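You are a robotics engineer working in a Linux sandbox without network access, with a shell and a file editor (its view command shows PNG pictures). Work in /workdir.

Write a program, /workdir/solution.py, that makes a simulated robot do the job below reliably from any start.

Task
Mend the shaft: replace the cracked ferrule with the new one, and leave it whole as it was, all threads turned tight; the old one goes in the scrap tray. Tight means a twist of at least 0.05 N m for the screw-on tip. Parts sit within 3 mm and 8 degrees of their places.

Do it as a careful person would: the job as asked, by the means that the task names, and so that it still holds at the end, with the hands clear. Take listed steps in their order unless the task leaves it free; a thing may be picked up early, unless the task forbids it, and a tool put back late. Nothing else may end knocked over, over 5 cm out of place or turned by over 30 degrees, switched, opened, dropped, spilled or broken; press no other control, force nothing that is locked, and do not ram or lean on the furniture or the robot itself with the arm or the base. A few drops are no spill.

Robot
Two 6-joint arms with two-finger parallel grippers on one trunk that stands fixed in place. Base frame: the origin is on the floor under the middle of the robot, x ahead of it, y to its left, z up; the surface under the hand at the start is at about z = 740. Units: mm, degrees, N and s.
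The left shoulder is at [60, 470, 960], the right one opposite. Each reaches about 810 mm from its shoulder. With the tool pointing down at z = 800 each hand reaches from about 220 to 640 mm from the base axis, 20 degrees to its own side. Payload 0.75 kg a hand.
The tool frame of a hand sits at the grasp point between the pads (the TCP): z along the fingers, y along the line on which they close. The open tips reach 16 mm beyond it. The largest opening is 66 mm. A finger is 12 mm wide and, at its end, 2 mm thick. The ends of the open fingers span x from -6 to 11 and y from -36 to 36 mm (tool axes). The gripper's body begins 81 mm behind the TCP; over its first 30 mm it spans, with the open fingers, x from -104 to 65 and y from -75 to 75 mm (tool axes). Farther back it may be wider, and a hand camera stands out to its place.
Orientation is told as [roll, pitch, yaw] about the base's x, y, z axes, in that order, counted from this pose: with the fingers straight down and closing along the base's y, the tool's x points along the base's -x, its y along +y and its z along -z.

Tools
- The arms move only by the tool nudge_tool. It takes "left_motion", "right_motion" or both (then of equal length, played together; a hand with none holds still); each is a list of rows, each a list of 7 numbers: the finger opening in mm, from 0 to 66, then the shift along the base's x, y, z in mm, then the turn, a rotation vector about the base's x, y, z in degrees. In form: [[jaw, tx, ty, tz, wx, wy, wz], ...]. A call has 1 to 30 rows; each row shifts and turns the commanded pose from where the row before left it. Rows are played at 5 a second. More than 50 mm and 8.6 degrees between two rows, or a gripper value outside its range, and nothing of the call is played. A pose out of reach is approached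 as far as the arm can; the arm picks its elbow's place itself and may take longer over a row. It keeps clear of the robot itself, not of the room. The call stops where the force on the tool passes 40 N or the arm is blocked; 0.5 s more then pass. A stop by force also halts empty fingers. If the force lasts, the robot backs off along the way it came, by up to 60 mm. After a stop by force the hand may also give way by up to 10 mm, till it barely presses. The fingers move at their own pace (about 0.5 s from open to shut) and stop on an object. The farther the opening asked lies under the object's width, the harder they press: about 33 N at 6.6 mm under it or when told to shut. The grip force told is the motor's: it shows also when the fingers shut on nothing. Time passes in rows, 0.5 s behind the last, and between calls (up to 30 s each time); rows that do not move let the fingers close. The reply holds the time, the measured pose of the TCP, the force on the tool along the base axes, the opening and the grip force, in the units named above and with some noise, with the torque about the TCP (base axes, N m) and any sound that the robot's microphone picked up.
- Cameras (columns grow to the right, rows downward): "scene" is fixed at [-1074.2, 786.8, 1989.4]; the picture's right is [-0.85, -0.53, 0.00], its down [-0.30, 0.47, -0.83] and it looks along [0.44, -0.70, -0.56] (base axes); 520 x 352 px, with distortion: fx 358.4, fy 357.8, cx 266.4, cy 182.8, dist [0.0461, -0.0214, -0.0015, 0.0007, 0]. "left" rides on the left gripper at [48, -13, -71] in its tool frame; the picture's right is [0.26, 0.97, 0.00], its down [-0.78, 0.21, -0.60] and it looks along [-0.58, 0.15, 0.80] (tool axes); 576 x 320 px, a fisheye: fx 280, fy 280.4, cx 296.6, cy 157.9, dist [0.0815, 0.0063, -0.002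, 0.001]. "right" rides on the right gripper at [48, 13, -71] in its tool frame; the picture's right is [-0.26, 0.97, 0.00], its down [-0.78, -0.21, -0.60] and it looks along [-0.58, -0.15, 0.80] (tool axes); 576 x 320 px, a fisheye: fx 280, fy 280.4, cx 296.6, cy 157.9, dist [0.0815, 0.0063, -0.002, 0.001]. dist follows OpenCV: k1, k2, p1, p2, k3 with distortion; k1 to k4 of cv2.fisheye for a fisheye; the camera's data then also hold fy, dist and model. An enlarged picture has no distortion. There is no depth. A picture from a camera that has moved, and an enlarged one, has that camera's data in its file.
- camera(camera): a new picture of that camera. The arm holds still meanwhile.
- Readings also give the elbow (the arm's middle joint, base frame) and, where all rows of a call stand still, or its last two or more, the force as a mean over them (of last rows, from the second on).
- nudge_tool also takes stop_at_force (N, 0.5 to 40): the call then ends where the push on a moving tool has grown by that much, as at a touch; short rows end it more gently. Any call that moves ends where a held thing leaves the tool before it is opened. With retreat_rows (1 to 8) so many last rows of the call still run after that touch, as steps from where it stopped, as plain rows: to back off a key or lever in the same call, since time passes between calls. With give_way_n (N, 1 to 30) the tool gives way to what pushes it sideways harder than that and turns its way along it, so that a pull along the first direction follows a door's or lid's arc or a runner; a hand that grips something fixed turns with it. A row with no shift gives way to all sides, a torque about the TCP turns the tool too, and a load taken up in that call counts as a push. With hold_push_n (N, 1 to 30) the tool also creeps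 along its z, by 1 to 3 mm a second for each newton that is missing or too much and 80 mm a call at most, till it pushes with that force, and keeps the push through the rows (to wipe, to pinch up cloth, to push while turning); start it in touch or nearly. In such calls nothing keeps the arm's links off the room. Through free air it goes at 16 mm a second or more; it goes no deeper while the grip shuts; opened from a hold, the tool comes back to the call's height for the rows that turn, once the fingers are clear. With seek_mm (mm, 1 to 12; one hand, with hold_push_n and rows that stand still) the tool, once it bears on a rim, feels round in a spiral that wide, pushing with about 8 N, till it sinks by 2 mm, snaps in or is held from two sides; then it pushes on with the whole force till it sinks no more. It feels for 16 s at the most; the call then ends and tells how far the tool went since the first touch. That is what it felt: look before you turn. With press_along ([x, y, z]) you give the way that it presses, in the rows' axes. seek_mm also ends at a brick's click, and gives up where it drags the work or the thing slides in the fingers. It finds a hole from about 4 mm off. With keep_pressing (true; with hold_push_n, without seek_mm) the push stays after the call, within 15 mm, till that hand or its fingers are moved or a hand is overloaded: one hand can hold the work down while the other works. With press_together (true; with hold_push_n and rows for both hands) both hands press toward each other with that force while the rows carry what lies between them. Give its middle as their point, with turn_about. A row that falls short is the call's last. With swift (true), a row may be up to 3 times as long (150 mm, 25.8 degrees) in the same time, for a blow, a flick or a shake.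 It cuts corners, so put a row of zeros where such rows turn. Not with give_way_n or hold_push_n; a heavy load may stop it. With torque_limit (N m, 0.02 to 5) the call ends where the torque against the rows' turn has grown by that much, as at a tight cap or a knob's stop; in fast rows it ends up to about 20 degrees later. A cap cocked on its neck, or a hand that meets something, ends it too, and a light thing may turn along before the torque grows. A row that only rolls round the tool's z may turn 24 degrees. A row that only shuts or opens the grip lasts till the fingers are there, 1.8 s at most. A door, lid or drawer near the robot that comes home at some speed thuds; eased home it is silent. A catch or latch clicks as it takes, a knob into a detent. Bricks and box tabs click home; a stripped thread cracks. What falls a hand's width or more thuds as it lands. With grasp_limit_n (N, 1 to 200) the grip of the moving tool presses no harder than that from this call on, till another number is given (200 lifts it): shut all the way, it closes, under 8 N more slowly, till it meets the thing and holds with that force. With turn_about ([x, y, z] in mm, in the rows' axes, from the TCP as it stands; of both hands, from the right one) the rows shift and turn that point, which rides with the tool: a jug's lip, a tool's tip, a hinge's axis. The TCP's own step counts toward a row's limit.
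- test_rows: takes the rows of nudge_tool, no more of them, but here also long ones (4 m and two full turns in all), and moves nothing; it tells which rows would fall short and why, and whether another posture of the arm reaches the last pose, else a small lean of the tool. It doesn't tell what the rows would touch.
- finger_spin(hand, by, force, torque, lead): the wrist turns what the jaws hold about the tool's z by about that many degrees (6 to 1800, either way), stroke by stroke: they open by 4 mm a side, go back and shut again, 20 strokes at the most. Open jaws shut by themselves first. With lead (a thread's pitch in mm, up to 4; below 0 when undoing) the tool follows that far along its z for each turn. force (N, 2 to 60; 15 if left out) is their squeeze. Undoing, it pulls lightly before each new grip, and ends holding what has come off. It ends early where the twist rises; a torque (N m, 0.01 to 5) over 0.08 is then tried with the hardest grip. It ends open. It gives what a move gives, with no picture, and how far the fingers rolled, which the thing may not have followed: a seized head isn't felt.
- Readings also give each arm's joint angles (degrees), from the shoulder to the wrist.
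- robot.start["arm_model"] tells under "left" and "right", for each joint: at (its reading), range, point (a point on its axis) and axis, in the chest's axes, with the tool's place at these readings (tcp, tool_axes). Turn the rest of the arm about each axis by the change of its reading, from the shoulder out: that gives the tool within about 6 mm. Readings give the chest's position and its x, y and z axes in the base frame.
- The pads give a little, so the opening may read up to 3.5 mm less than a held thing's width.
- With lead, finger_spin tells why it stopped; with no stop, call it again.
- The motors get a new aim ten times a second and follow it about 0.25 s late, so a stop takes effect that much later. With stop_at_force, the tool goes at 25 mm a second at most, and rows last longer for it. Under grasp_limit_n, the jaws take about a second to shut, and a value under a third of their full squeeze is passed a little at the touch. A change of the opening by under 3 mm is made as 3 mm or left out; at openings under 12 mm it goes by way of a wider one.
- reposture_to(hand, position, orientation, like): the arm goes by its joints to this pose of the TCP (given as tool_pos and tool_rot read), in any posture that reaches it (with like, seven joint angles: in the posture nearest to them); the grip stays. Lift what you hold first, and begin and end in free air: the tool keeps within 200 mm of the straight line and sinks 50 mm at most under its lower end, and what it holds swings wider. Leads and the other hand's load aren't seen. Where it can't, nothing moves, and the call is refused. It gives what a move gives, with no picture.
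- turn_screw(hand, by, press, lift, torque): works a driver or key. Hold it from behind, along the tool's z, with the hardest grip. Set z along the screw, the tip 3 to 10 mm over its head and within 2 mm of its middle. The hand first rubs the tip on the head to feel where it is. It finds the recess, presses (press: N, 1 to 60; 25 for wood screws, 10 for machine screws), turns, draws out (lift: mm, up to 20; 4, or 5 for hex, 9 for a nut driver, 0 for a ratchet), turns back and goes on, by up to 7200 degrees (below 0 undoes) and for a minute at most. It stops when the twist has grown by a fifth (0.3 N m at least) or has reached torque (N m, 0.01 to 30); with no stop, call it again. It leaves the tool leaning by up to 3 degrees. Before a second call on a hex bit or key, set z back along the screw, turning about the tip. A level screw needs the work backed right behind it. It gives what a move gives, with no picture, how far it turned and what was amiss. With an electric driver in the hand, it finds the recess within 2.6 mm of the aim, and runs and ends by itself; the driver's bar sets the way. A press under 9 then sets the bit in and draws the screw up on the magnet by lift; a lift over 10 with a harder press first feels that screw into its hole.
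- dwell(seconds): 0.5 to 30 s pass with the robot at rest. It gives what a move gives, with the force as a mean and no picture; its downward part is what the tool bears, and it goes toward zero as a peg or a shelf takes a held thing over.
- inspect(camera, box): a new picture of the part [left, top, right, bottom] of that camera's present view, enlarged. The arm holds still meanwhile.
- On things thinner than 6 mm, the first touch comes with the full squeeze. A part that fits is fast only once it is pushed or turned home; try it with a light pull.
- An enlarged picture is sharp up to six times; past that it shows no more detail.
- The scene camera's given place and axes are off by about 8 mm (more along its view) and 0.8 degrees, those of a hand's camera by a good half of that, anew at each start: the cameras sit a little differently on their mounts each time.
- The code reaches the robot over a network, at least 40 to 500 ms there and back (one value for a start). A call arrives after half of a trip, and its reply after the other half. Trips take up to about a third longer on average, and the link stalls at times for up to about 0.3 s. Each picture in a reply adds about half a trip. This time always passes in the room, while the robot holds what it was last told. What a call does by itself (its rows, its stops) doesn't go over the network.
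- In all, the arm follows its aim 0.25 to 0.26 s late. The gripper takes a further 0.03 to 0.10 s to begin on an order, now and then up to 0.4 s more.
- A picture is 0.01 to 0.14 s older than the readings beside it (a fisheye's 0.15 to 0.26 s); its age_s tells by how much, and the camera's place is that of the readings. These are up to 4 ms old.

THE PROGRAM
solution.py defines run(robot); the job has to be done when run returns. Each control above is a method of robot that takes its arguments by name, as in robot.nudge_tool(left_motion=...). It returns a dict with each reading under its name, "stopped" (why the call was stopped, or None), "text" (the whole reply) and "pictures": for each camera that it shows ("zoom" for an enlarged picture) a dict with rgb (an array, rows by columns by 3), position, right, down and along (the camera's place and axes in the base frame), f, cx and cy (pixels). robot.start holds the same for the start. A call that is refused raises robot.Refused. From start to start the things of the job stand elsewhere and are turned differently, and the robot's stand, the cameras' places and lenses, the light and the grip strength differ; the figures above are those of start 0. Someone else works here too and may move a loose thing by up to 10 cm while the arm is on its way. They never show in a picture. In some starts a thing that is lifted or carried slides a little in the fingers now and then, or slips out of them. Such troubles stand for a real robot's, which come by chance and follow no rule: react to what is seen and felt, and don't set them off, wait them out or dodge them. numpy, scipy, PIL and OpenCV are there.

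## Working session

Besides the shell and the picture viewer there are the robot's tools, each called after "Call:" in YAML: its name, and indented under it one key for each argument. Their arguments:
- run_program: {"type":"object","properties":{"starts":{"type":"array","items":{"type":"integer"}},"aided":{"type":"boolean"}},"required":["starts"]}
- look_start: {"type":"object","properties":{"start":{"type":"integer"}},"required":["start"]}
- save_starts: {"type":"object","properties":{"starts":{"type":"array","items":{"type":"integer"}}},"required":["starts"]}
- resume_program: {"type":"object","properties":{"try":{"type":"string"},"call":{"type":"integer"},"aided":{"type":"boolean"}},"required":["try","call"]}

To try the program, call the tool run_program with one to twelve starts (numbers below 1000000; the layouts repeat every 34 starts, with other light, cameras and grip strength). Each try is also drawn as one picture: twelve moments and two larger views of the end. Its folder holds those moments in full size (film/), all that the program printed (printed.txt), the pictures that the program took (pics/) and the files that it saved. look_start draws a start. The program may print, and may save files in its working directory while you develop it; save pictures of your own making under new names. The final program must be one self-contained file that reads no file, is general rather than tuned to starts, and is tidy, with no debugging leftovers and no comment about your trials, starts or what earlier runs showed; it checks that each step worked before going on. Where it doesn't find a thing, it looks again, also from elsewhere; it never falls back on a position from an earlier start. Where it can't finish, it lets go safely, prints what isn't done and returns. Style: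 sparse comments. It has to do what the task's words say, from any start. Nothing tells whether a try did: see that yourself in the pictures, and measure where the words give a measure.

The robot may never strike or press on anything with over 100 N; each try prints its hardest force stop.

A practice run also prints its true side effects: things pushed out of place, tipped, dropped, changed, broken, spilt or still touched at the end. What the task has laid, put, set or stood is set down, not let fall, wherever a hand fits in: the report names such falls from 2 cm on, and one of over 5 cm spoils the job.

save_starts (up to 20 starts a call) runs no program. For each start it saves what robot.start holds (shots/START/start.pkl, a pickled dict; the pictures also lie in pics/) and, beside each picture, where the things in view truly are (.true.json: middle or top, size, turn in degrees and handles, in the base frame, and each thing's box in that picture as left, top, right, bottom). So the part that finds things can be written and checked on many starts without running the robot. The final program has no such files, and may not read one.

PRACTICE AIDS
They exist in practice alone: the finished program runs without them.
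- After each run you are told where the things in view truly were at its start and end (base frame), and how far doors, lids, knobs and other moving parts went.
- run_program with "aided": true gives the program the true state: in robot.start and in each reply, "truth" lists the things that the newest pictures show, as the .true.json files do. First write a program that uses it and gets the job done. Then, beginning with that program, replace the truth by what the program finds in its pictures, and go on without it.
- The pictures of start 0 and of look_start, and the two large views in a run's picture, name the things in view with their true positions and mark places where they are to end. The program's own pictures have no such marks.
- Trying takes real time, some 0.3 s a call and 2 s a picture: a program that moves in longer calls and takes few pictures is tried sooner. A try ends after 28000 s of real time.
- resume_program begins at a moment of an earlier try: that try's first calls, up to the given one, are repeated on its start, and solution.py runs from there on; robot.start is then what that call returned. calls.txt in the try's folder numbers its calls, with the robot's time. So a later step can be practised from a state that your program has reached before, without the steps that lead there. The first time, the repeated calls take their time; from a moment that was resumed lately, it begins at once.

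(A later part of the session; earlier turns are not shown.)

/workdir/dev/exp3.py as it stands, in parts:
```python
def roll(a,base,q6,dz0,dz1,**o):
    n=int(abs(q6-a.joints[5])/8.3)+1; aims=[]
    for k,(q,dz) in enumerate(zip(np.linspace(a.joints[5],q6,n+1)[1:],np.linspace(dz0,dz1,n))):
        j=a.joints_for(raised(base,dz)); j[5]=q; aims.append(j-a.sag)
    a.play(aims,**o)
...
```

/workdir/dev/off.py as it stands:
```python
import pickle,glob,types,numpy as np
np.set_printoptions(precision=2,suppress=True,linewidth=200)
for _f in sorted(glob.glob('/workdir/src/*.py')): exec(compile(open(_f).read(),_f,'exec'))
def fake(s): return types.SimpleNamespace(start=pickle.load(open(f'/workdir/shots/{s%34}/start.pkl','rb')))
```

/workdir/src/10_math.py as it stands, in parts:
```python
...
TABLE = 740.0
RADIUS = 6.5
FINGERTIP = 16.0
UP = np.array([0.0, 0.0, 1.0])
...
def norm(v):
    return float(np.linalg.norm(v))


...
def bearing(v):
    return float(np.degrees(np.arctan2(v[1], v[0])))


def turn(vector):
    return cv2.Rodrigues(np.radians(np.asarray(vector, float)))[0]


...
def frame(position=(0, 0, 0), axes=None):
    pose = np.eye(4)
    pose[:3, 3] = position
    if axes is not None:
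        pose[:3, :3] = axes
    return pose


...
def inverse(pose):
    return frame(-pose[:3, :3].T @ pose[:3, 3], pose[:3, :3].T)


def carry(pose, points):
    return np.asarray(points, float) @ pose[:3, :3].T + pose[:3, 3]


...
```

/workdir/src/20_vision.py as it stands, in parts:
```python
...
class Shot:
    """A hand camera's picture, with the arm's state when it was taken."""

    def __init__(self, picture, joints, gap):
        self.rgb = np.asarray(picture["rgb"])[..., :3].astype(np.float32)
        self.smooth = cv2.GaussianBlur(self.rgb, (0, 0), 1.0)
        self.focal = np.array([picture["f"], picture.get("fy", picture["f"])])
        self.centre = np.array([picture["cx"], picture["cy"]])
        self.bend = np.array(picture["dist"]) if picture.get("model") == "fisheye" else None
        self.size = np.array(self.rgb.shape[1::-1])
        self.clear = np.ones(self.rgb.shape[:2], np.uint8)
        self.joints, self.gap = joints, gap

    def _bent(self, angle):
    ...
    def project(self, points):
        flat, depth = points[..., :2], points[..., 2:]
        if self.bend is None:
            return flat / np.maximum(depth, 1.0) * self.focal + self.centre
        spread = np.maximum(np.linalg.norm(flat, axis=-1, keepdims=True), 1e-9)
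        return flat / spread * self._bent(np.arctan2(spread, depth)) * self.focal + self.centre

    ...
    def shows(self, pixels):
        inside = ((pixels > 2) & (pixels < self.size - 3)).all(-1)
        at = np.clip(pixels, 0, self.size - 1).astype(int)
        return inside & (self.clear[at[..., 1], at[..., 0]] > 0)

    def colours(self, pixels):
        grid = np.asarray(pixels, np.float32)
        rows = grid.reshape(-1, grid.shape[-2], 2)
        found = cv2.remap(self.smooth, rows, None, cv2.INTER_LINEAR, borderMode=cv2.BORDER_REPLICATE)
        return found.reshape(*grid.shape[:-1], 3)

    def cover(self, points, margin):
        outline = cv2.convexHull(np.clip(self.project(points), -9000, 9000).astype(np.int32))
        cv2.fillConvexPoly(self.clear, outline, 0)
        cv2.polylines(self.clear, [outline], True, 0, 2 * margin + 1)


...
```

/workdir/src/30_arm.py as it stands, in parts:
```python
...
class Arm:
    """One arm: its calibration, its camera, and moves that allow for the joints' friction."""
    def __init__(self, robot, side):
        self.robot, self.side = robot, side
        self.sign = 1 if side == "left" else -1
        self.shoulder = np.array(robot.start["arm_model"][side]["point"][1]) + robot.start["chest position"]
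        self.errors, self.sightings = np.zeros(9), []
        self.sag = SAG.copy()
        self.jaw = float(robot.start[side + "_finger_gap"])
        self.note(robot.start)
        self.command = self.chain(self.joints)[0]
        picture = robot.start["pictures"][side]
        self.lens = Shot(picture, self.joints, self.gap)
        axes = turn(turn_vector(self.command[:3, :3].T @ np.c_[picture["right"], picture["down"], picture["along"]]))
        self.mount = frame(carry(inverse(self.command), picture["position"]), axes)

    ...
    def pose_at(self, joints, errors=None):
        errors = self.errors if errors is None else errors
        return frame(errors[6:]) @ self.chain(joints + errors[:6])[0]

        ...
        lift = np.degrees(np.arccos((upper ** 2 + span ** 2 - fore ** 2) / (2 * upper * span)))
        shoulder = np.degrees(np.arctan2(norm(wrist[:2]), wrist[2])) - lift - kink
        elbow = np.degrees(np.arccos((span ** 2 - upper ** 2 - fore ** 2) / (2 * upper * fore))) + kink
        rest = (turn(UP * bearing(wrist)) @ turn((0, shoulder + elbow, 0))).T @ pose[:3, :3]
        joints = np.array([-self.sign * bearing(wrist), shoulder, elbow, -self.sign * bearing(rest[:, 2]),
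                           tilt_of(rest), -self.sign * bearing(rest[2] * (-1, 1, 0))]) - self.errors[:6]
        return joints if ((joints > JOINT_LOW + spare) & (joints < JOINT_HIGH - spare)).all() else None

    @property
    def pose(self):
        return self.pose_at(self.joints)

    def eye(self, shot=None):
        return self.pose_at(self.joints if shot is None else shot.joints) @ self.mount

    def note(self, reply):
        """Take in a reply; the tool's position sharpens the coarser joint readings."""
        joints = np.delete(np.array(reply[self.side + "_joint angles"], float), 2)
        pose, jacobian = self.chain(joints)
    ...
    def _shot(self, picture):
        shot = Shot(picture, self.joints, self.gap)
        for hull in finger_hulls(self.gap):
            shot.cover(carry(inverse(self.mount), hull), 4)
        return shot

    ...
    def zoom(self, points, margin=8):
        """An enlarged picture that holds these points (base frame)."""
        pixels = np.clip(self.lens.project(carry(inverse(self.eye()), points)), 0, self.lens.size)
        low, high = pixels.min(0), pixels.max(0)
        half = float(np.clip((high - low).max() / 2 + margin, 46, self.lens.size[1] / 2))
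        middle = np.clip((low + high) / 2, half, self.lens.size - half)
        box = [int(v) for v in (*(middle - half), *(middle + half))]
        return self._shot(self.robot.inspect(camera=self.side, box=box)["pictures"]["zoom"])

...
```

Call:
run_program:
  starts: [34,41,43,45,53,55,59,67]
  aided: true

```text
start 34: the program ran to its end; ended at 46 s after 30 calls; force stops 0; side effects: none; picture: runs/021_start34/film.png
truly, at the start (base frame, mm): new ferrule middle [288.0, 162.0, 759.0], turned 49.0 degrees; brass collar middle [428.0, 5.0, 844.0], turned -90.0 degrees; screw-on tip middle [428.0, 5.0, 854.0], turned -90.0 degrees; cracked ferrule middle [428.0, 5.0, 830.0], turned -90.0 degrees; scrap top [363.0, -125.0, 744.0], turned -48.0 degrees; scrap tray middle [363.0, -125.0, 752.0], turned -48.0 degrees; tip parts board middle [322.0, 110.0, 747.0], turned -99.0 degrees; ferrule leaflet middle [628.0, 43.0, 873.0], turned -85.0 degrees; green tip tin middle [388.0, 400.0, 749.0], turned -90.0 degrees
truly, at the end (base frame, mm): new ferrule middle [288.0, 162.0, 759.0], turned 49.0 degrees; brass collar middle [428.0, 5.0, 844.0], turned -90.0 degrees; screw-on tip middle [428.0, 5.0, 854.0], turned -90.0 degrees; cracked ferrule middle [428.0, 5.0, 830.0], turned -90.0 degrees; scrap top [363.0, -125.0, 744.0], turned -48.0 degrees; tip parts board middle [322.0, 110.0, 747.0], turned -99.0 degrees; green tip tin middle [388.0, 400.0, 749.0], turned -90.0 degrees; scrap tray middle [363.0, -125.0, 752.0], turned -48.0 degrees; ferrule leaflet middle [628.0, 43.0, 873.0], turned -85.0 degrees; card box right front ear middle [311.0, 502.0, 741.0], turned to -0.0 degrees (shut 90.0, open 0.0); card box right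 side middle [402.0, 502.0, 741.0], turned to 0.0 degrees (shut 90.0, open 0.0); card box right back ear middle [489.0, 502.0, 741.0], turned to 0.0 degrees (shut 90.0, open 0.0)
truly, parts that move: card box right front ear turns from 90 (shut) to 0 (open) degrees: -0 at the start, -0 to -0 on the way, -0 at the end; card box right side turns from 90 (shut) to 0 (open) degrees: 0 at the start, 0 to 0 on the way, 0 at the end; card box right back ear turns from 90 (shut) to 0 (open) degrees: 0 at the start, 0 to 0 on the way, 0 at the end
True
0.94 0.98 0.88

start 41: the program ran to its end; ended at 46 s after 30 calls; force stops 0; side effects: none; picture: runs/021_start41/film.png
truly, at the start (base frame, mm): cracked ferrule middle [428.0, 155.0, 830.0], turned -90.0 degrees; scrap top [483.0, -4.0, 744.0], turned -108.0 degrees; tip parts board middle [462.0, 321.0, 747.0], turned -77.0 degrees; scrap tray middle [483.0, -4.0, 752.0], turned -108.0 degrees; ferrule leaflet middle [661.0, 261.0, 873.0], turned -90.0 degrees; green tip tin middle [388.0, 550.0, 749.0], turned -90.0 degrees
truly, at the end (base frame, mm): new ferrule middle [489.0, 149.0, 750.0], turned 82.0 degrees; brass collar middle [428.0, 155.0, 844.0], turned -90.0 degrees; screw-on tip middle [428.0, 155.0, 854.0], turned -90.0 degrees; cracked ferrule middle [428.0, 155.0, 830.0], turned -90.0 degrees; scrap top [483.0, -4.0, 744.0], turned -108.0 degrees; ferrule leaflet middle [661.0, 261.0, 873.0], turned -90.0 degrees; scrap tray middle [483.0, -4.0, 752.0], turned -108.0 degrees; tip parts board middle [462.0, 321.0, 747.0], turned -77.0 degrees
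truly, parts that move: card box right side turns from 90 (shut) to 0 (open) degrees: 0 at the start, 0 to 0 on the way, 0 at the end; card box right front ear turns from 90 (shut) to 0 (open) degrees: -0 at the start, -0 to -0 on the way, -0 at the end
True
0.94 0.96 0.88

start 43: the program ran to its end; ended at 59 s after 30 calls; force stops 0; side effects: none; picture: runs/021_start43/film.png
truly, at the start (base frame, mm): new ferrule middle [441.0, -88.0, 750.0], turned 10.0 degrees; brass collar middle [378.0, -95.0, 844.0], turned -90.0 degrees; screw-on tip middle [378.0, -95.0, 854.0], turned -90.0 degrees; cracked ferrule middle [378.0, -95.0, 830.0], turned -90.0 degrees; scrap top [391.0, -253.0, 744.0], turned -105.0 degrees; tip parts board middle [270.0, -24.0, 747.0], turned -119.0 degrees; ferrule leaflet middle [595.0, -113.0, 873.0], turned -96.0 degrees; scrap tray middle [391.0, -253.0, 752.0], turned -105.0 degrees; green tip tin middle [338.0, 300.0, 749.0], turned -90.0 degrees
truly, at the end (base frame, mm): new ferrule middle [441.0, -88.0, 750.0], turned 10.0 degrees; brass collar middle [378.0, -95.0, 844.0], turned -90.0 degrees; screw-on tip middle [378.0, -95.0, 854.0], turned -90.0 degrees; cracked ferrule middle [378.0, -95.0, 830.0], turned -90.0 degrees; scrap top [391.0, -253.0, 744.0], turned -105.0 degrees; ferrule leaflet middle [595.0, -113.0, 873.0], turned -96.0 degrees; scrap tray middle [391.0, -253.0, 752.0], turned -105.0 degrees; tip parts board middle [270.0, -24.0, 747.0], turned -119.0 degrees; card box right front ear middle [261.0, 402.0, 741.0], turned to -0.0 degrees (shut 90.0, open 0.0); card box right side middle [351.0, 402.0, 741.0], turned to 0.0 degrees (shut 90.0, open 0.0); card box front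 wall middle [263.0, 510.0, 741.0], turned to -0.0 degrees (shut 90.0, open 0.0); card box wall top middle [238.0, 510.0, 741.0], turned to -0.0 degrees (shut 90.0, open 0.0); card box inner wall middle [214.0, 510.0, 741.0], turned to 0.0 degrees (shut 90.0, open 0.0); green tip tin middle [338.0, 300.0, 749.0], turned -90.0 degrees; card box middle [351.0, 510.0, 741.0], turned -90.0 degrees; card box right back ear middle [439.0, 402.0, 741.0], turned to 0.0 degrees (shut 90.0, open 0.0)
truly, parts that move: card box right side turns from 90 (shut) to 0 (open) degrees: 0 at the start, 0 to 0 on the way, 0 at the end; card box right front ear turns from 90 (shut) to 0 (open) degrees: -0 at the start, -0 to -0 on the way, -0 at the end; card box right back ear turns from 90 (shut) to 0 (open) degrees: 0 at the start, 0 to 0 on the way, 0 at the end; card box right lid wing turns from 90 (shut) to 0 (open) degrees: 0 at the start, 0 to 0 on the way, 0 at the end; card box front wall turns from 90 (shut) to 0 (open) degrees: -0 at the start, -0 to -0 on the way, -0 at the end; card box wall top turns from 90 (shut) to 0 (open) degrees: -0 at the start, -0 to -0 on the way, -0 at the end; card box inner wall turns from 90 (shut) to 0 (open) degrees: 0 at the start, 0 to 0 on the way, 0 at the end
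True
0.97 0.92 0.96

start 45: the program crashed; ended at 1 s after 2 calls; force stops 0; side effects: none; picture: runs/021_start45/film.png
truly, at the start (base frame, mm): new ferrule middle [397.0, 203.0, 746.0], turned 90.0 degrees; brass collar middle [378.0, -45.0, 844.0], turned -90.0 degrees; screw-on tip middle [378.0, -45.0, 854.0], turned -90.0 degrees; cracked ferrule middle [378.0, -45.0, 830.0], turned -90.0 degrees; scrap top [362.0, -182.0, 744.0], turned 112.0 degrees; scrap tray middle [362.0, -182.0, 752.0], turned 112.0 degrees; tip parts board middle [376.0, 113.0, 747.0], turned -90.0 degrees; green tip tin middle [338.0, 350.0, 749.0], turned -90.0 degrees; ferrule leaflet middle [629.0, -39.0, 873.0], turned -88.0 degrees; card box right side middle [351.0, 452.0, 741.0], turned to 0.0 degrees (shut 90.0, open 0.0)
truly, at the end (base frame, mm): new ferrule middle [397.0, 203.0, 746.0], turned 90.0 degrees; brass collar middle [378.0, -45.0, 844.0], turned -90.0 degrees; screw-on tip middle [378.0, -45.0, 854.0], turned -90.0 degrees; cracked ferrule middle [378.0, -45.0, 830.0], turned -90.0 degrees; scrap top [362.0, -182.0, 744.0], turned 112.0 degrees; scrap tray middle [362.0, -182.0, 752.0], turned 112.0 degrees; tip parts board middle [376.0, 113.0, 747.0], turned -90.0 degrees; green tip tin middle [338.0, 350.0, 749.0], turned -90.0 degrees; ferrule leaflet middle [629.0, -39.0, 873.0], turned -88.0 degrees; card box right side middle [351.0, 452.0, 741.0], turned to 0.0 degrees (shut 90.0, open 0.0)
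truly, parts that move: card box right side turns from 90 (shut) to 0 (open) degrees: 0 at the start, 0 to 0 on the way, 0 at the end
Traceback (most recent call last):
  File "solution.py", line 596, in run
    a.sync(); a.travel(frame((320,a.sign*170,1020),attitude(-55*a.sign,-10))); a.look()
              ~~~~~~~~^^^^^^^^^^^^^^^^^^^^^^^^^^^^^^^^^^^^^^^^^^^^^^^^^^^^^^^
  File "solution.py", line 426, in travel
    return self.follow(path, rest=2)
           ~~~~~~~~~~~^^^^^^^^^^^^^^
  File "solution.py", line 399, in follow
    done = self.play(aims + aims[-1:] * rest, **options)
  File "solution.py", line 386, in play
    self.note(self.robot.nudge_tool(**{self.side + "_motion": batch}, **options))
              ~~~~~~~~~~~~~~~~~~~~~^^^^^^^^^^^^^^^^^^^^^^^^^^^^^^^^^^^^^^^^^^^^^
  File "solution.py", line 536, in g
    r=f(**kw); s.n+=1
Refused: 66.1 is not a number from 0 to 66

start 53: the program ran to its end; ended at 54 s after 30 calls; force stops 0; side effects: none; picture: runs/021_start53/film.png
truly, at the start (base frame, mm): new ferrule middle [306.0, 59.0, 750.0], turned -54.0 degrees; brass collar middle [478.0, 105.0, 844.0], turned -90.0 degrees; screw-on tip middle [478.0, 105.0, 854.0], turned -90.0 degrees; cracked ferrule middle [478.0, 105.0, 830.0], turned -90.0 degrees; scrap top [559.0, 50.0, 744.0], turned -93.0 degrees; tip parts board middle [443.0, 244.0, 747.0], turned -80.0 degrees
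truly, at the end (base frame, mm): new ferrule middle [306.0, 59.0, 750.0], turned -54.0 degrees; brass collar middle [478.0, 105.0, 844.0], turned -90.0 degrees; screw-on tip middle [478.0, 105.0, 854.0], turned -90.0 degrees; cracked ferrule middle [478.0, 105.0, 830.0], turned -90.0 degrees; scrap top [559.0, 50.0, 744.0], turned -93.0 degrees; scrap tray middle [559.0, 50.0, 752.0], turned -93.0 degrees; tip parts board middle [443.0, 244.0, 747.0], turned -80.0 degrees; ferrule leaflet middle [770.0, 97.0, 873.0], turned -96.0 degrees
truly, parts that move: card box right side turns from 90 (shut) to 0 (open) degrees: 0 at the start, 0 to 0 on the way, 0 at the end; card box right back ear turns from 90 (shut) to 0 (open) degrees: 0 at the start, 0 to 0 on the way, 0 at the end; card box right front ear turns from 90 (shut) to 0 (open) degrees: -0 at the start, -0 to -0 on the way, -0 at the end
True
0.93 0.99 0.88

start 55: the program crashed; ended at 1 s after 2 calls; force stops 0; side effects: none; picture: runs/021_start55/film.png
truly, at the start (base frame, mm): new ferrule middle [369.0, 180.0, 759.0], turned -143.0 degrees; brass collar middle [378.0, 5.0, 844.0], turned -90.0 degrees; screw-on tip middle [378.0, 5.0, 854.0], turned -90.0 degrees; cracked ferrule middle [378.0, 5.0, 830.0], turned -90.0 degrees; scrap top [390.0, -142.0, 744.0], turned -77.0 degrees; scrap tray middle [390.0, -142.0, 752.0], turned -77.0 degrees; tip parts board middle [384.0, 189.0, 747.0], turned -124.0 degrees; ferrule leaflet middle [643.0, 32.0, 873.0], turned -79.0 degrees; green tip tin middle [338.0, 400.0, 749.0], turned -90.0 degrees
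truly, at the end (base frame, mm): new ferrule middle [369.0, 180.0, 759.0], turned -143.0 degrees; brass collar middle [378.0, 5.0, 844.0], turned -90.0 degrees; screw-on tip middle [378.0, 5.0, 854.0], turned -90.0 degrees; cracked ferrule middle [378.0, 5.0, 830.0], turned -90.0 degrees; scrap top [390.0, -142.0, 744.0], turned -77.0 degrees; scrap tray middle [390.0, -142.0, 752.0], turned -77.0 degrees; tip parts board middle [384.0, 189.0, 747.0], turned -124.0 degrees; ferrule leaflet middle [643.0, 32.0, 873.0], turned -79.0 degrees; green tip tin middle [338.0, 400.0, 749.0], turned -90.0 degrees
Traceback (most recent call last):
  File "solution.py", line 596, in run
    a.sync(); a.travel(frame((320,a.sign*170,1020),attitude(-55*a.sign,-10))); a.look()
              ~~~~~~~~^^^^^^^^^^^^^^^^^^^^^^^^^^^^^^^^^^^^^^^^^^^^^^^^^^^^^^^
  File "solution.py", line 426, in travel
    return self.follow(path, rest=2)
           ~~~~~~~~~~~^^^^^^^^^^^^^^
  File "solution.py", line 399, in follow
    done = self.play(aims + aims[-1:] * rest, **options)
  File "solution.py", line 386, in play
    self.note(self.robot.nudge_tool(**{self.side + "_motion": batch}, **options))
              ~~~~~~~~~~~~~~~~~~~~~^^^^^^^^^^^^^^^^^^^^^^^^^^^^^^^^^^^^^^^^^^^^^
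  File "solution.py", line 536, in g
    r=f(**kw); s.n+=1
Refused: 66.1 is not a number from 0 to 66

start 59: the program ran to its end; ended at 51 s after 30 calls; force stops 0; side effects: none; picture: runs/021_start59/film.png
truly, at the start (base frame, mm): new ferrule middle [471.0, -124.0, 750.0], turned -74.0 degrees; brass collar middle [428.0, -145.0, 844.0], turned -90.0 degrees; screw-on tip middle [428.0, -145.0, 854.0], turned -90.0 degrees; cracked ferrule middle [428.0, -145.0, 830.0], turned -90.0 degrees; scrap top [322.0, -209.0, 744.0], turned -102.0 degrees; tip parts board middle [399.0, 28.0, 747.0], turned -112.0 degrees; green tip tin middle [388.0, 250.0, 749.0], turned -90.0 degrees; scrap tray middle [322.0, -209.0, 752.0], turned -102.0 degrees; ferrule leaflet middle [604.0, -155.0, 873.0], turned -90.0 degrees; card box right front ear middle [311.0, 352.0, 741.0], turned to -0.0 degrees (shut 90.0, open 0.0); card box right side middle [401.0, 352.0, 741.0], turned to 0.0 degrees (shut 90.0, open 0.0); card box right back ear middle [489.0, 352.0, 741.0], turned to 0.0 degrees (shut 90.0, open 0.0); tip press leaflet middle [748.0, -653.0, 1253.0], turned -90.0 degrees
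truly, at the end (base frame, mm): new ferrule middle [471.0, -124.0, 750.0], turned -74.0 degrees; brass collar middle [428.0, -145.0, 844.0], turned -90.0 degrees; screw-on tip middle [428.0, -145.0, 854.0], turned -90.0 degrees; cracked ferrule middle [428.0, -145.0, 830.0], turned -90.0 degrees; scrap top [322.0, -209.0, 744.0], turned -102.0 degrees; ferrule leaflet middle [604.0, -155.0, 873.0], turned -90.0 degrees; scrap tray middle [322.0, -209.0, 752.0], turned -102.0 degrees; tip parts board middle [399.0, 28.0, 747.0], turned -112.0 degrees; card box inner wall middle [264.0, 460.0, 741.0], turned to 0.0 degrees (shut 90.0, open 0.0); card box wall top middle [288.0, 460.0, 741.0], turned to -0.0 degrees (shut 90.0, open 0.0); card box front wall middle [313.0, 460.0, 741.0], turned to -0.0 degrees (shut 90.0, open 0.0); card box right front ear middle [311.0, 352.0, 741.0], turned to -0.0 degrees (shut 90.0, open 0.0); card box middle [401.0, 460.0, 741.0], turned -90.0 degrees; card box right side middle [401.0, 352.0, 741.0], turned to 0.0 degrees (shut 90.0, open 0.0); card box left front ear middle [311.0, 568.0, 741.0], turned to -0.0 degrees (shut 90.0, open 0.0); green tip tin middle [388.0, 250.0, 749.0], turned -90.0 degrees
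truly, parts that move: card box right front ear turns from 90 (shut) to 0 (open) degrees: -0 at the start, -0 to -0 on the way, -0 at the end; card box right side turns from 90 (shut) to 0 (open) degrees: 0 at the start, 0 to 0 on the way, 0 at the end; card box right back ear turns from 90 (shut) to 0 (open) degrees: 0 at the start, 0 to 0 on the way, 0 at the end; card box front wall turns from 90 (shut) to 0 (open) degrees: -0 at the start, -0 to -0 on the way, -0 at the end; card box wall top turns from 90 (shut) to 0 (open) degrees: -0 at the start, -0 to -0 on the way, -0 at the end; card box inner wall turns from 90 (shut) to 0 (open) degrees: 0 at the start, 0 to 0 on the way, 0 at the end; card box left front ear turns from 90 (shut) to 0 (open) degrees: -0 at the start, -0 to -0 on the way, -0 at the end; card box left side turns from 90 (shut) to 0 (open) degrees: 0 at the start, 0 to 0 on the way, 0 at the end
True
0.94 0.88 0.95

start 67: the program ran to its end; ended at 47 s after 30 calls; force stops 0; side effects: none; picture: runs/021_start67/film.png
truly, at the start (base frame, mm): new ferrule middle [432.0, 77.0, 759.0], turned -54.0 degrees; brass collar middle [428.0, -45.0, 844.0], turned -90.0 degrees; screw-on tip middle [428.0, -45.0, 854.0], turned -90.0 degrees; cracked ferrule middle [428.0, -45.0, 830.0], turned -90.0 degrees; scrap top [338.0, -46.0, 744.0], turned -165.0 degrees; tip parts board middle [388.0, 127.0, 747.0], turned -96.0 degrees; scrap tray middle [338.0, -46.0, 752.0], turned -165.0 degrees; green tip tin middle [388.0, 350.0, 749.0], turned -90.0 degrees; ferrule leaflet middle [701.0, -12.0, 873.0], turned -83.0 degrees; card box right front ear middle [311.0, 452.0, 741.0], turned to -0.0 degrees (shut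 90.0, open 0.0)
truly, at the end (base frame, mm): new ferrule middle [432.0, 77.0, 759.0], turned -54.0 degrees; brass collar middle [428.0, -45.0, 844.0], turned -90.0 degrees; screw-on tip middle [428.0, -45.0, 854.0], turned -90.0 degrees; cracked ferrule middle [428.0, -45.0, 830.0], turned -90.0 degrees; scrap top [338.0, -46.0, 744.0], turned -165.0 degrees; scrap tray middle [338.0, -46.0, 752.0], turned -165.0 degrees; tip parts board middle [388.0, 127.0, 747.0], turned -96.0 degrees; ferrule leaflet middle [701.0, -12.0, 873.0], turned -83.0 degrees; card box right front ear middle [311.0, 452.0, 741.0], turned to -0.0 degrees (shut 90.0, open 0.0); green tip tin middle [388.0, 350.0, 749.0], turned -90.0 degrees; card box right side middle [401.0, 452.0, 741.0], turned to 0.0 degrees (shut 90.0, open 0.0); card box inner wall middle [264.0, 560.0, 741.0], turned to 0.0 degrees (shut 90.0, open 0.0); card box wall top middle [288.0, 560.0, 741.0], turned to -0.0 degrees (shut 90.0, open 0.0); card box front wall middle [313.0, 560.0, 741.0], turned to -0.0 degrees (shut 90.0, open 0.0); card box middle [401.0, 560.0, 741.0], turned -90.0 degrees; card box right back ear middle [489.0, 452.0, 741.0], turned to 0.0 degrees (shut 90.0, open 0.0)
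truly, parts that move: card box right front ear turns from 90 (shut) to 0 (open) degrees: -0 at the start, -0 to -0 on the way, -0 at the end; card box right side turns from 90 (shut) to 0 (open) degrees: 0 at the start, 0 to 0 on the way, 0 at the end; card box right back ear turns from 90 (shut) to 0 (open) degrees: 0 at the start, 0 to 0 on the way, 0 at the end; card box inner wall turns from 90 (shut) to 0 (open) degrees: 0 at the start, 0 to 0 on the way, 0 at the end; card box wall top turns from 90 (shut) to 0 (open) degrees: -0 at the start, -0 to -0 on the way, -0 at the end; card box front wall turns from 90 (shut) to 0 (open) degrees: -0 at the start, -0 to -0 on the way, -0 at the end; card box left front ear turns from 90 (shut) to 0 (open) degrees: -0 at the start, -0 to -0 on the way, -0 at the end
True
0.96 0.84 0.95
```

```bash
cd /workdir && sed -i 's/self.jaw = float(robot.start\[side + "_finger_gap"\])/self.jaw = 66.0/' src/30_arm.py && cat > dev/mos.py <<'E'
import sys; sys.path.insert(0,'dev')
from off import *
def load(run):
    s=int(run.split('start')[1]); S=pickle.load(open(run+'/shots.pkl','rb')); arms={k:Arm(fake(s),k) for k in('left','right')}; out=[]
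    for d in S:
        a=arms[d['side']]; last=[x for x in S if x['side']==d['side']][-1]
        a.mount=last['mount']; a.errors=last['errors']; a.joints=d['joints']; a.gap=d['gap']; sh=a._shot(d['picture']); sh.eye=a.eye(); sh.d=d; out.append(sh)
    return out,pickle.load(open(run+'/truth.pkl','rb'))
if __name__=='__main__':
  ims=[]
  for run in sorted(glob.glob('runs/021_*')):
    try: shots,T=load(run)
    except FileNotFoundError: continue
    X,Y=np.mgrid[170:650,-350:430]; acc=0; W=1e-9
    for sh in shots[-7:-2]:
        P=carry(inverse(sh.eye),np.dstack([X,Y,X*0+750])); px=sh.project(P); w=sh.shows(px)*(300/np.linalg.norm(P,axis=2))**8
        acc=acc+sh.colours(px)*w[...,None]; W=W+w
    im=acc/W[...,None]; ims.append(cv2.resize(im[::-1,::-1,::-1],None,fx=.8,fy=.8))
    g=im[(im[...,1]>im[...,0]*1.08)&(im[...,1]>im[...,2]*1.05)]; mat=np.median(g,0)
    def tone(c): l=np.log(c/mat); return np.array([l[0]-l[1],l[2]-l[1],l[1]])
    def at(c,r): return tone(np.median(im[(X-c[0])**2+(Y-c[1])**2<r*r],0))
    print(run[-2:],mat,'ferr',at(T['new ferrule']['centre'],6),'tray',at(T['scrap tray']['centre'],30),'board',at(T['tip parts board']['centre'],30),'block',at(T['cracked ferrule']['centre'],28),'matsd',np.std([tone(c) for c in g[::50]],0))
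  cv2.imwrite('view/m.png',np.vstack([np.hstack(ims[:3]),np.hstack(ims[3:])]))
E
python3 dev/mos.py
```

```text
34 [120.77 135.74 110.46] ferr [0.23 0.01 0.06] tray [0.16 0.15 0.15] board [ 0.24 -0.04  0.25] block [0.18 0.1  0.25] matsd [0.04 0.03 0.09]
41 [117.54 132.44 108.14] ferr [ 0.15  0.07 -0.05] tray [0.15 0.16 0.14] board [ 0.27 -0.07  0.27] block [0.17 0.14 0.26] matsd [0.02 0.02 0.09]
43 [119.56 146.62 125.43] ferr [0.12 0.14 0.01] tray [0.16 0.16 0.1 ] board [ 0.28 -0.06  0.2 ] block [0.2  0.1  0.24] matsd [0.04 0.03 0.18]
53 [145.3  171.83 148.49] ferr [0.15 0.11 0.06] tray [0.14 0.15 0.01] board [ 0.23 -0.04  0.23] block [0.16 0.09 0.14] matsd [0.02 0.01 0.08]
59 [109.83 136.09 117.82] ferr [0.18 0.11 0.01] tray [0.16 0.17 0.08] board [ 0.29 -0.07  0.32] block [0.2  0.12 0.31] matsd [0.04 0.03 0.19]
67 [116.3  137.42 111.46] ferr [0.24 0.02 0.04] tray [0.16 0.16 0.04] board [ 0.27 -0.06  0.24] block [0.19 0.12 0.22] matsd [0.04 0.02 0.1 ][ WARN:0@3.157] global loadsave.cpp:1063 imwrite_ Unsupported depth image for selected encoder is fallbacked to CV_8U.
```

View /workdir/view/m.png

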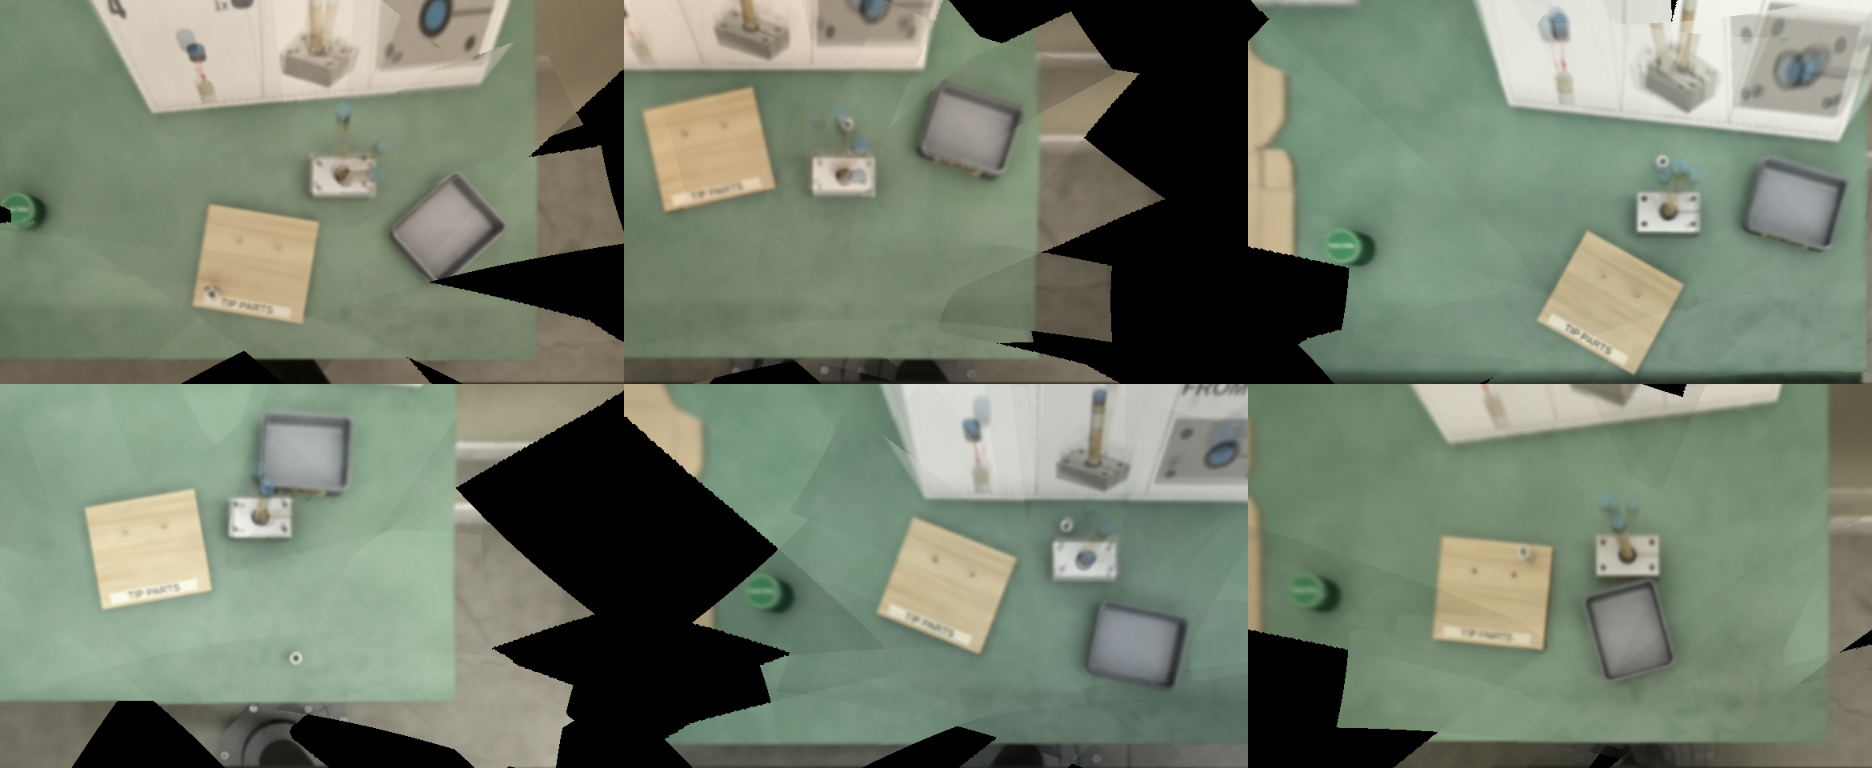

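```bash
cd /workdir && python3 - <<'E'
s=open('src/20_vision.py').read()
s=s.replace('''    """A hand camera's picture, with the arm's state when it was taken."""

    def __init__(self, picture, joints, gap):''','''    """A hand camera's picture and the pose of the eye that took it."""

    def __init__(self, picture, eye):''').replace("        self.joints, self.gap = joints, gap\n","        self.eye = eye\n")
s=s.replace('''    def cover(self, points, margin):
        outline = cv2.convexHull(np.clip(self.project(points), -9000, 9000).astype(np.int32))
''','''    def pixels(self, points):
        return self.project(carry(inverse(self.eye), points))

    def mat_colour(self):
        red, green, blue = np.moveaxis(self.smooth, 2, 0)
        greens = self.smooth[(green ** 2 > 1.22 * red * blue) & (green > np.maximum(red, 45)) & (green > blue)]
        return np.median(greens, 0) if len(greens) > 3000 else None

    def cover(self, points, margin):
        outline = cv2.convexHull(np.clip(self.pixels(points), -9000, 9000).astype(np.int32))
''')
open('src/20_vision.py','w').write(s)
s=open('src/30_arm.py').read()
s=s.replace("Shot(picture, self.joints, self.gap)\n        axes","Shot(picture, None)\n        axes").replace("shot = Shot(picture, self.joints, self.gap)","shot = Shot(picture, self.eye)").replace("shot.cover(carry(inverse(self.mount), hull), 4)","shot.cover(carry(self.pose, hull), 4)")
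s=s.replace('''    def eye(self, shot=None):
        return self.pose_at(self.joints if shot is None else shot.joints) @ self.mount''','''    @property
    def eye(self):
        return self.pose @ self.mount''').replace("self.eye()","self.eye")
open('src/30_arm.py','w').write(s)
s=open('dev/mos.py').read().replace(" sh.eye=a.eye();","")
open('dev/mos.py','w').write(s)
E
cat > src/25_bench.py <<'E'
# ---------------------------------------------------------------- the bench from above

CELL = 1.5
GRID = np.dstack(np.mgrid[170:720:CELL, -420:520:CELL])


def tones_of(colours, mat):
    """Redness, blueness and lightness against the mat's colour."""
    red, green, blue = np.moveaxis(np.log((colours + 4) / (mat + 4)), -1, 0)
    return np.stack([red - green, blue - green, green], -1).astype(np.float32)


def likeness(tones, hue, width):
    return np.exp(-(np.square(tones[..., :2] - np.float32(hue)).sum(-1) / width ** 2) ** 2)


def disc(outer, inner=-1.0):
    span = np.arange(-int(outer / CELL), int(outer / CELL) + 1) * CELL
    radius = np.hypot(*np.meshgrid(span, span))
    return ((radius <= outer) & (radius > inner)).astype(np.uint8)


def peaks(score, count, apart):
    """The best cells of a map, as (score, index)."""
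    score, found = score.copy(), []
    for _ in range(count):
        cell = np.unravel_index(score.argmax(), score.shape)
        found.append((float(score[cell]), cell))
        score[np.linalg.norm(GRID - GRID[cell], axis=2) < apart] = -np.inf
    return found


class TopView:
    """Pictures laid onto a level plane over the table."""

    def __init__(self, shots, height):
        plane = np.dstack([GRID, np.full(GRID.shape[:2], TABLE + height)])
        self.layers = []
        for shot in shots:
            mat, pixels = shot.mat_colour(), shot.pixels(plane)
            weight = shot.shows(pixels) * (300 / np.linalg.norm(plane - shot.eye[:3, 3], axis=2)) ** 6
            tones = tones_of(shot.colours(pixels), 128 if mat is None else mat)
            self.layers.append((tones, weight * (mat is not None)))
        self.weight = sum(weight for _, weight in self.layers) + 1e-12
        self.seen = (self.weight > 1e-6).astype(np.float32)
        self.tones = sum(tones * (weight / self.weight)[..., None] for tones, weight in self.layers).astype(np.float32)
        self.mat = self.seen * likeness(self.tones, (-0.04, -0.03), 0.15)
        self.grey = self.seen * likeness(self.tones, (0.18, 0.14), 0.12)

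    def rectangle(self, inside, size):
        """For each cell, how well a rectangle of this kind, lying on the mat, fits there, and its yaw."""
        span = np.arange(-56, 57) * CELL
        offsets = np.dstack(np.meshgrid(span, span, indexing="ij"))
        yaws, scores = np.arange(-90, 90, 7.5), []
        for yaw in yaws:
            beyond = (abs(offsets @ turn(UP * yaw)[:2, :2]) - np.divide(size, 2)).max(2)
            score = 1.0
            for layer, kernel in ((inside, beyond < 0), (self.mat, (beyond > 2) & (beyond < 12))):
                kernel = kernel / kernel.sum()
                score = score * cv2.filter2D(layer, -1, kernel) / np.maximum(cv2.filter2D(self.seen, -1, kernel), 0.8)
            scores.append(score)
        return np.max(scores, 0), yaws[np.argmax(scores, 0)]

    def tray(self):
        steel = self.seen * likeness(self.tones, (0.15, 0.17), 0.11) * (self.tones[..., 2] < 0.33)
        score, yaw = self.rectangle(steel, TRAY[:2])
        (best, cell), = peaks(score, 1, 0)
        return best, frame((*GRID[cell], TABLE), turn(UP * yaw[cell]))

    def leaflet(self):
        """The middle of the leaflet's foot, x pointing behind it, and how far it may reach to each side."""
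        paper = self.grey * (self.tones[..., 2] > 0.1) > 0.4
        behind = cv2.filter2D(self.mat, -1, np.ones((45, 1)) / 45, anchor=(0, 0))
        foot = GRID[np.roll(paper, -2, 0) & np.roll(self.mat > 0.5, 2, 0) & (behind < 0.12)]
        best = foot[:0]
        for yaw in np.arange(-45, 45.1, 1.0):
            local = foot @ turn(UP * yaw)[:2, :2]
            counts = np.convolve(np.histogram(local[:, 0], np.arange(0, 900))[0], np.ones(7), "same")
            if counts.max() > len(best):
                best, axes = local[abs(local[:, 0] - counts.argmax() - 0.5) <= 3.5], turn(UP * yaw)
        if len(best) < 280:
            return None
        low, high = np.percentile(best[:, 1], (1, 99))
        middle = axes @ (np.median(best[:, 0]), (low + high) / 2, TABLE)
        return frame(middle, axes), max(LEAFLET_WIDTH - (high - low) / 2, LEAFLET_WIDTH / 2)

    def room(self):
        """Each cell's distance from anything that is not bare mat."""
        bare = (cv2.GaussianBlur(self.mat, (0, 0), 1.5) > 0.6).astype(np.uint8)
        return cv2.distanceTransform(np.pad(bare, 1), cv2.DIST_L2, 5)[1:-1, 1:-1] * CELL

    def specks(self, hue):
        """How much each cell looks like a small thing of this hue."""
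        total = 0.0
        for tones, weight in self.layers:
            scaled = np.clip(tones * (250, 250, 70) + 128, 0, 255).astype(np.uint8)
            odd = np.linalg.norm(scaled.astype(np.float32) - cv2.medianBlur(scaled, 25), axis=2)
            odd = cv2.GaussianBlur(np.minimum(odd, 50) * (weight > 0), (0, 0), 2.0)
            ring = disc(20, 16)
            lone = odd - 0.3 * cv2.dilate(odd, ring) - 0.7 * cv2.filter2D(odd, -1, ring / ring.sum())
            alike = cv2.GaussianBlur(likeness(tones, hue, 0.14 + 0.4 * norm(np.subtract(hue, (0.18, 0.12)))), (0, 0), 2.0)
            total = total + cv2.dilate(np.maximum(lone, 0) * (0.2 + alike), disc(4)) * weight / self.weight
        return total


def sight_shaft(shot):
    """The likeliest place of a grey block with a blue tip over it, as (score, pose)."""
    low, high = TopView([shot], 25), TopView([shot], 118)
    score, yaw = low.rectangle(low.grey, BLOCK[:2])
    blue = (high.tones[..., 1] - high.tones[..., 0] > 0.25) * high.seen
    blue = cv2.dilate(cv2.blur(blue, (6, 6)), disc(15))
    (best, cell), = peaks(score * (0.4 + 0.6 * blue), 1, 0)
    return best, frame((*GRID[cell], TABLE), turn(UP * yaw[cell]))


E
sed -i 's/^FINGERTIP = 16.0/FINGERTIP = 16.0\nBLOCK = (47.6, 74.1, 26.5)\nTRAY = (110.0, 90.0, 24.0)\nLEAFLET_WIDTH = 420.0/' src/10_math.py
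cat > dev/t1.py <<'E'
from mos import *
import json,time
f=lambda r,c:'%.2f (%3.0f %3.0f) %3.0f'%(r[0],*(r[1][:2,3]-c[:2]),bearing(r[1][:,0]))
for run in sorted(glob.glob('runs/021_*')):
    try: shots,T=load(run)
    except FileNotFoundError: continue
    c=np.array(T['cracked ferrule']['centre']); print(run[-2:],[f(sight_shaft(shots[i]),c) for i in(0,1,3)])
    for s in shots[-7:-2]: s.cover(np.array([(x,y,z) for x in(-9,9) for y in(-9,9) for z in(-60,34)])+c,2)
    t=time.time(); V=TopView(shots[-7:-2],15); print('  tray',f(V.tray(),np.array(T['scrap tray']['centre'])),T['scrap tray']['yaw'],end='')
    l=TopView(shots[-7:-2],3).leaflet(); L=T['ferrule leaflet']; print(' leaf',l and (l[0][:2,3],round(bearing(l[0][:,0])),round(l[1]),carry(inverse(l[0]),L['centre'])),L['yaw']+90)
    print('  specks',[(round(s),tuple((GRID[k]-T['new ferrule']['centre'][:2]).astype(int).tolist())) for s,k in peaks(V.specks((.18,.12))*(GRID[...,0]<540),5,20)],round(time.time()-t,1))
E
python3 dev/t1.py
```

```text
34 ['0.67 ( -4   4)   0', '0.68 ( -3 -10)   0', '0.59 ( -2  -0)   0']
  tray 0.80 ( -1  -4) -45 -48.0 leaf (array([528.93,  34.47]), 5, 214, array([ 99.43,  -0.14, 133.  ])) 5.0
  specks [(36, (75, -348)), (32, (162, -187)), (30, (122, -126)), (29, (161, -127)), (29, (122, -193))] 2.0
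41 ['0.78 (  2   2)   0', '0.63 ( -3  -5)   0', '0.55 (  0  -0)   0']
  tray 0.78 (  2   2)  75 -108.0 leaf (array([566.  , 266.25]), 0, 212, array([ 95.  ,  -5.25, 133.  ])) 0.0
  specks [(49, (3, 5)), (37, (-290, 116)), (34, (-77, 41)), (32, (-77, -26)), (32, (-37, -26))] 2.1
43 ['0.57 ( 12  -2)   0', '0.72 ( -1  -1)   0', '0.45 (  0   2)   0']
  tray 0.85 (  2  -2)  75 -105.0 leaf (array([ 499.17, -103.57]), -6, 212, array([ 96.29,   0.64, 133.  ])) -6.0
  specks [(48, (-1, -3)), (35, (-80, 25)), (34, (-38, 25)), (34, (-41, -39)), (34, (-79, -39))] 1.8
53 ['0.65 ( -0   2)   0', '0.53 (-12  10)   0', '0.57 ( -0  -2)   0']
  tray 0.76 (  4  -0)  82 -93.0 leaf (array([670.69,  69.03]), -6, 250, array([ 95.84,  38.19, 133.  ])) -6.0
  specks [(37, (-1, 4)), (32, (155, 77)), (31, (158, 13)), (29, (-122, -20)), (29, (195, 76))] 1.9
59 ['0.60 (  0  -4)   0', '0.76 (  0  -2)   0', '0.64 ( -2  -0)   0']
  tray 0.81 ( -0  -2)  75 -102.0 leaf (array([ 507.5, -157.5]), 0, 210, array([ 96.5,   2.5, 133. ])) 0.0
  specks [(37, (-1, 1)), (36, (-20, -54)), (34, (-61, 11)), (34, (-61, -57)), (33, (-194, -125))] 1.8
67 ['0.58 (  0  16)   0', '0.59 (  0  -2)   0', '0.54 (  0   0)   0']
  tray 0.79 (  2  -2)  15 -165.0 leaf (array([607.05, -23.58]), 7, 210, array([ 94.66,   0.05, 133.  ])) 7.0
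  specks [(33, (21, -90)), (32, (-55, -77)), (30, (-146, -101)), (30, (23, -155)), (29, (-128, -173))] 1.9
```

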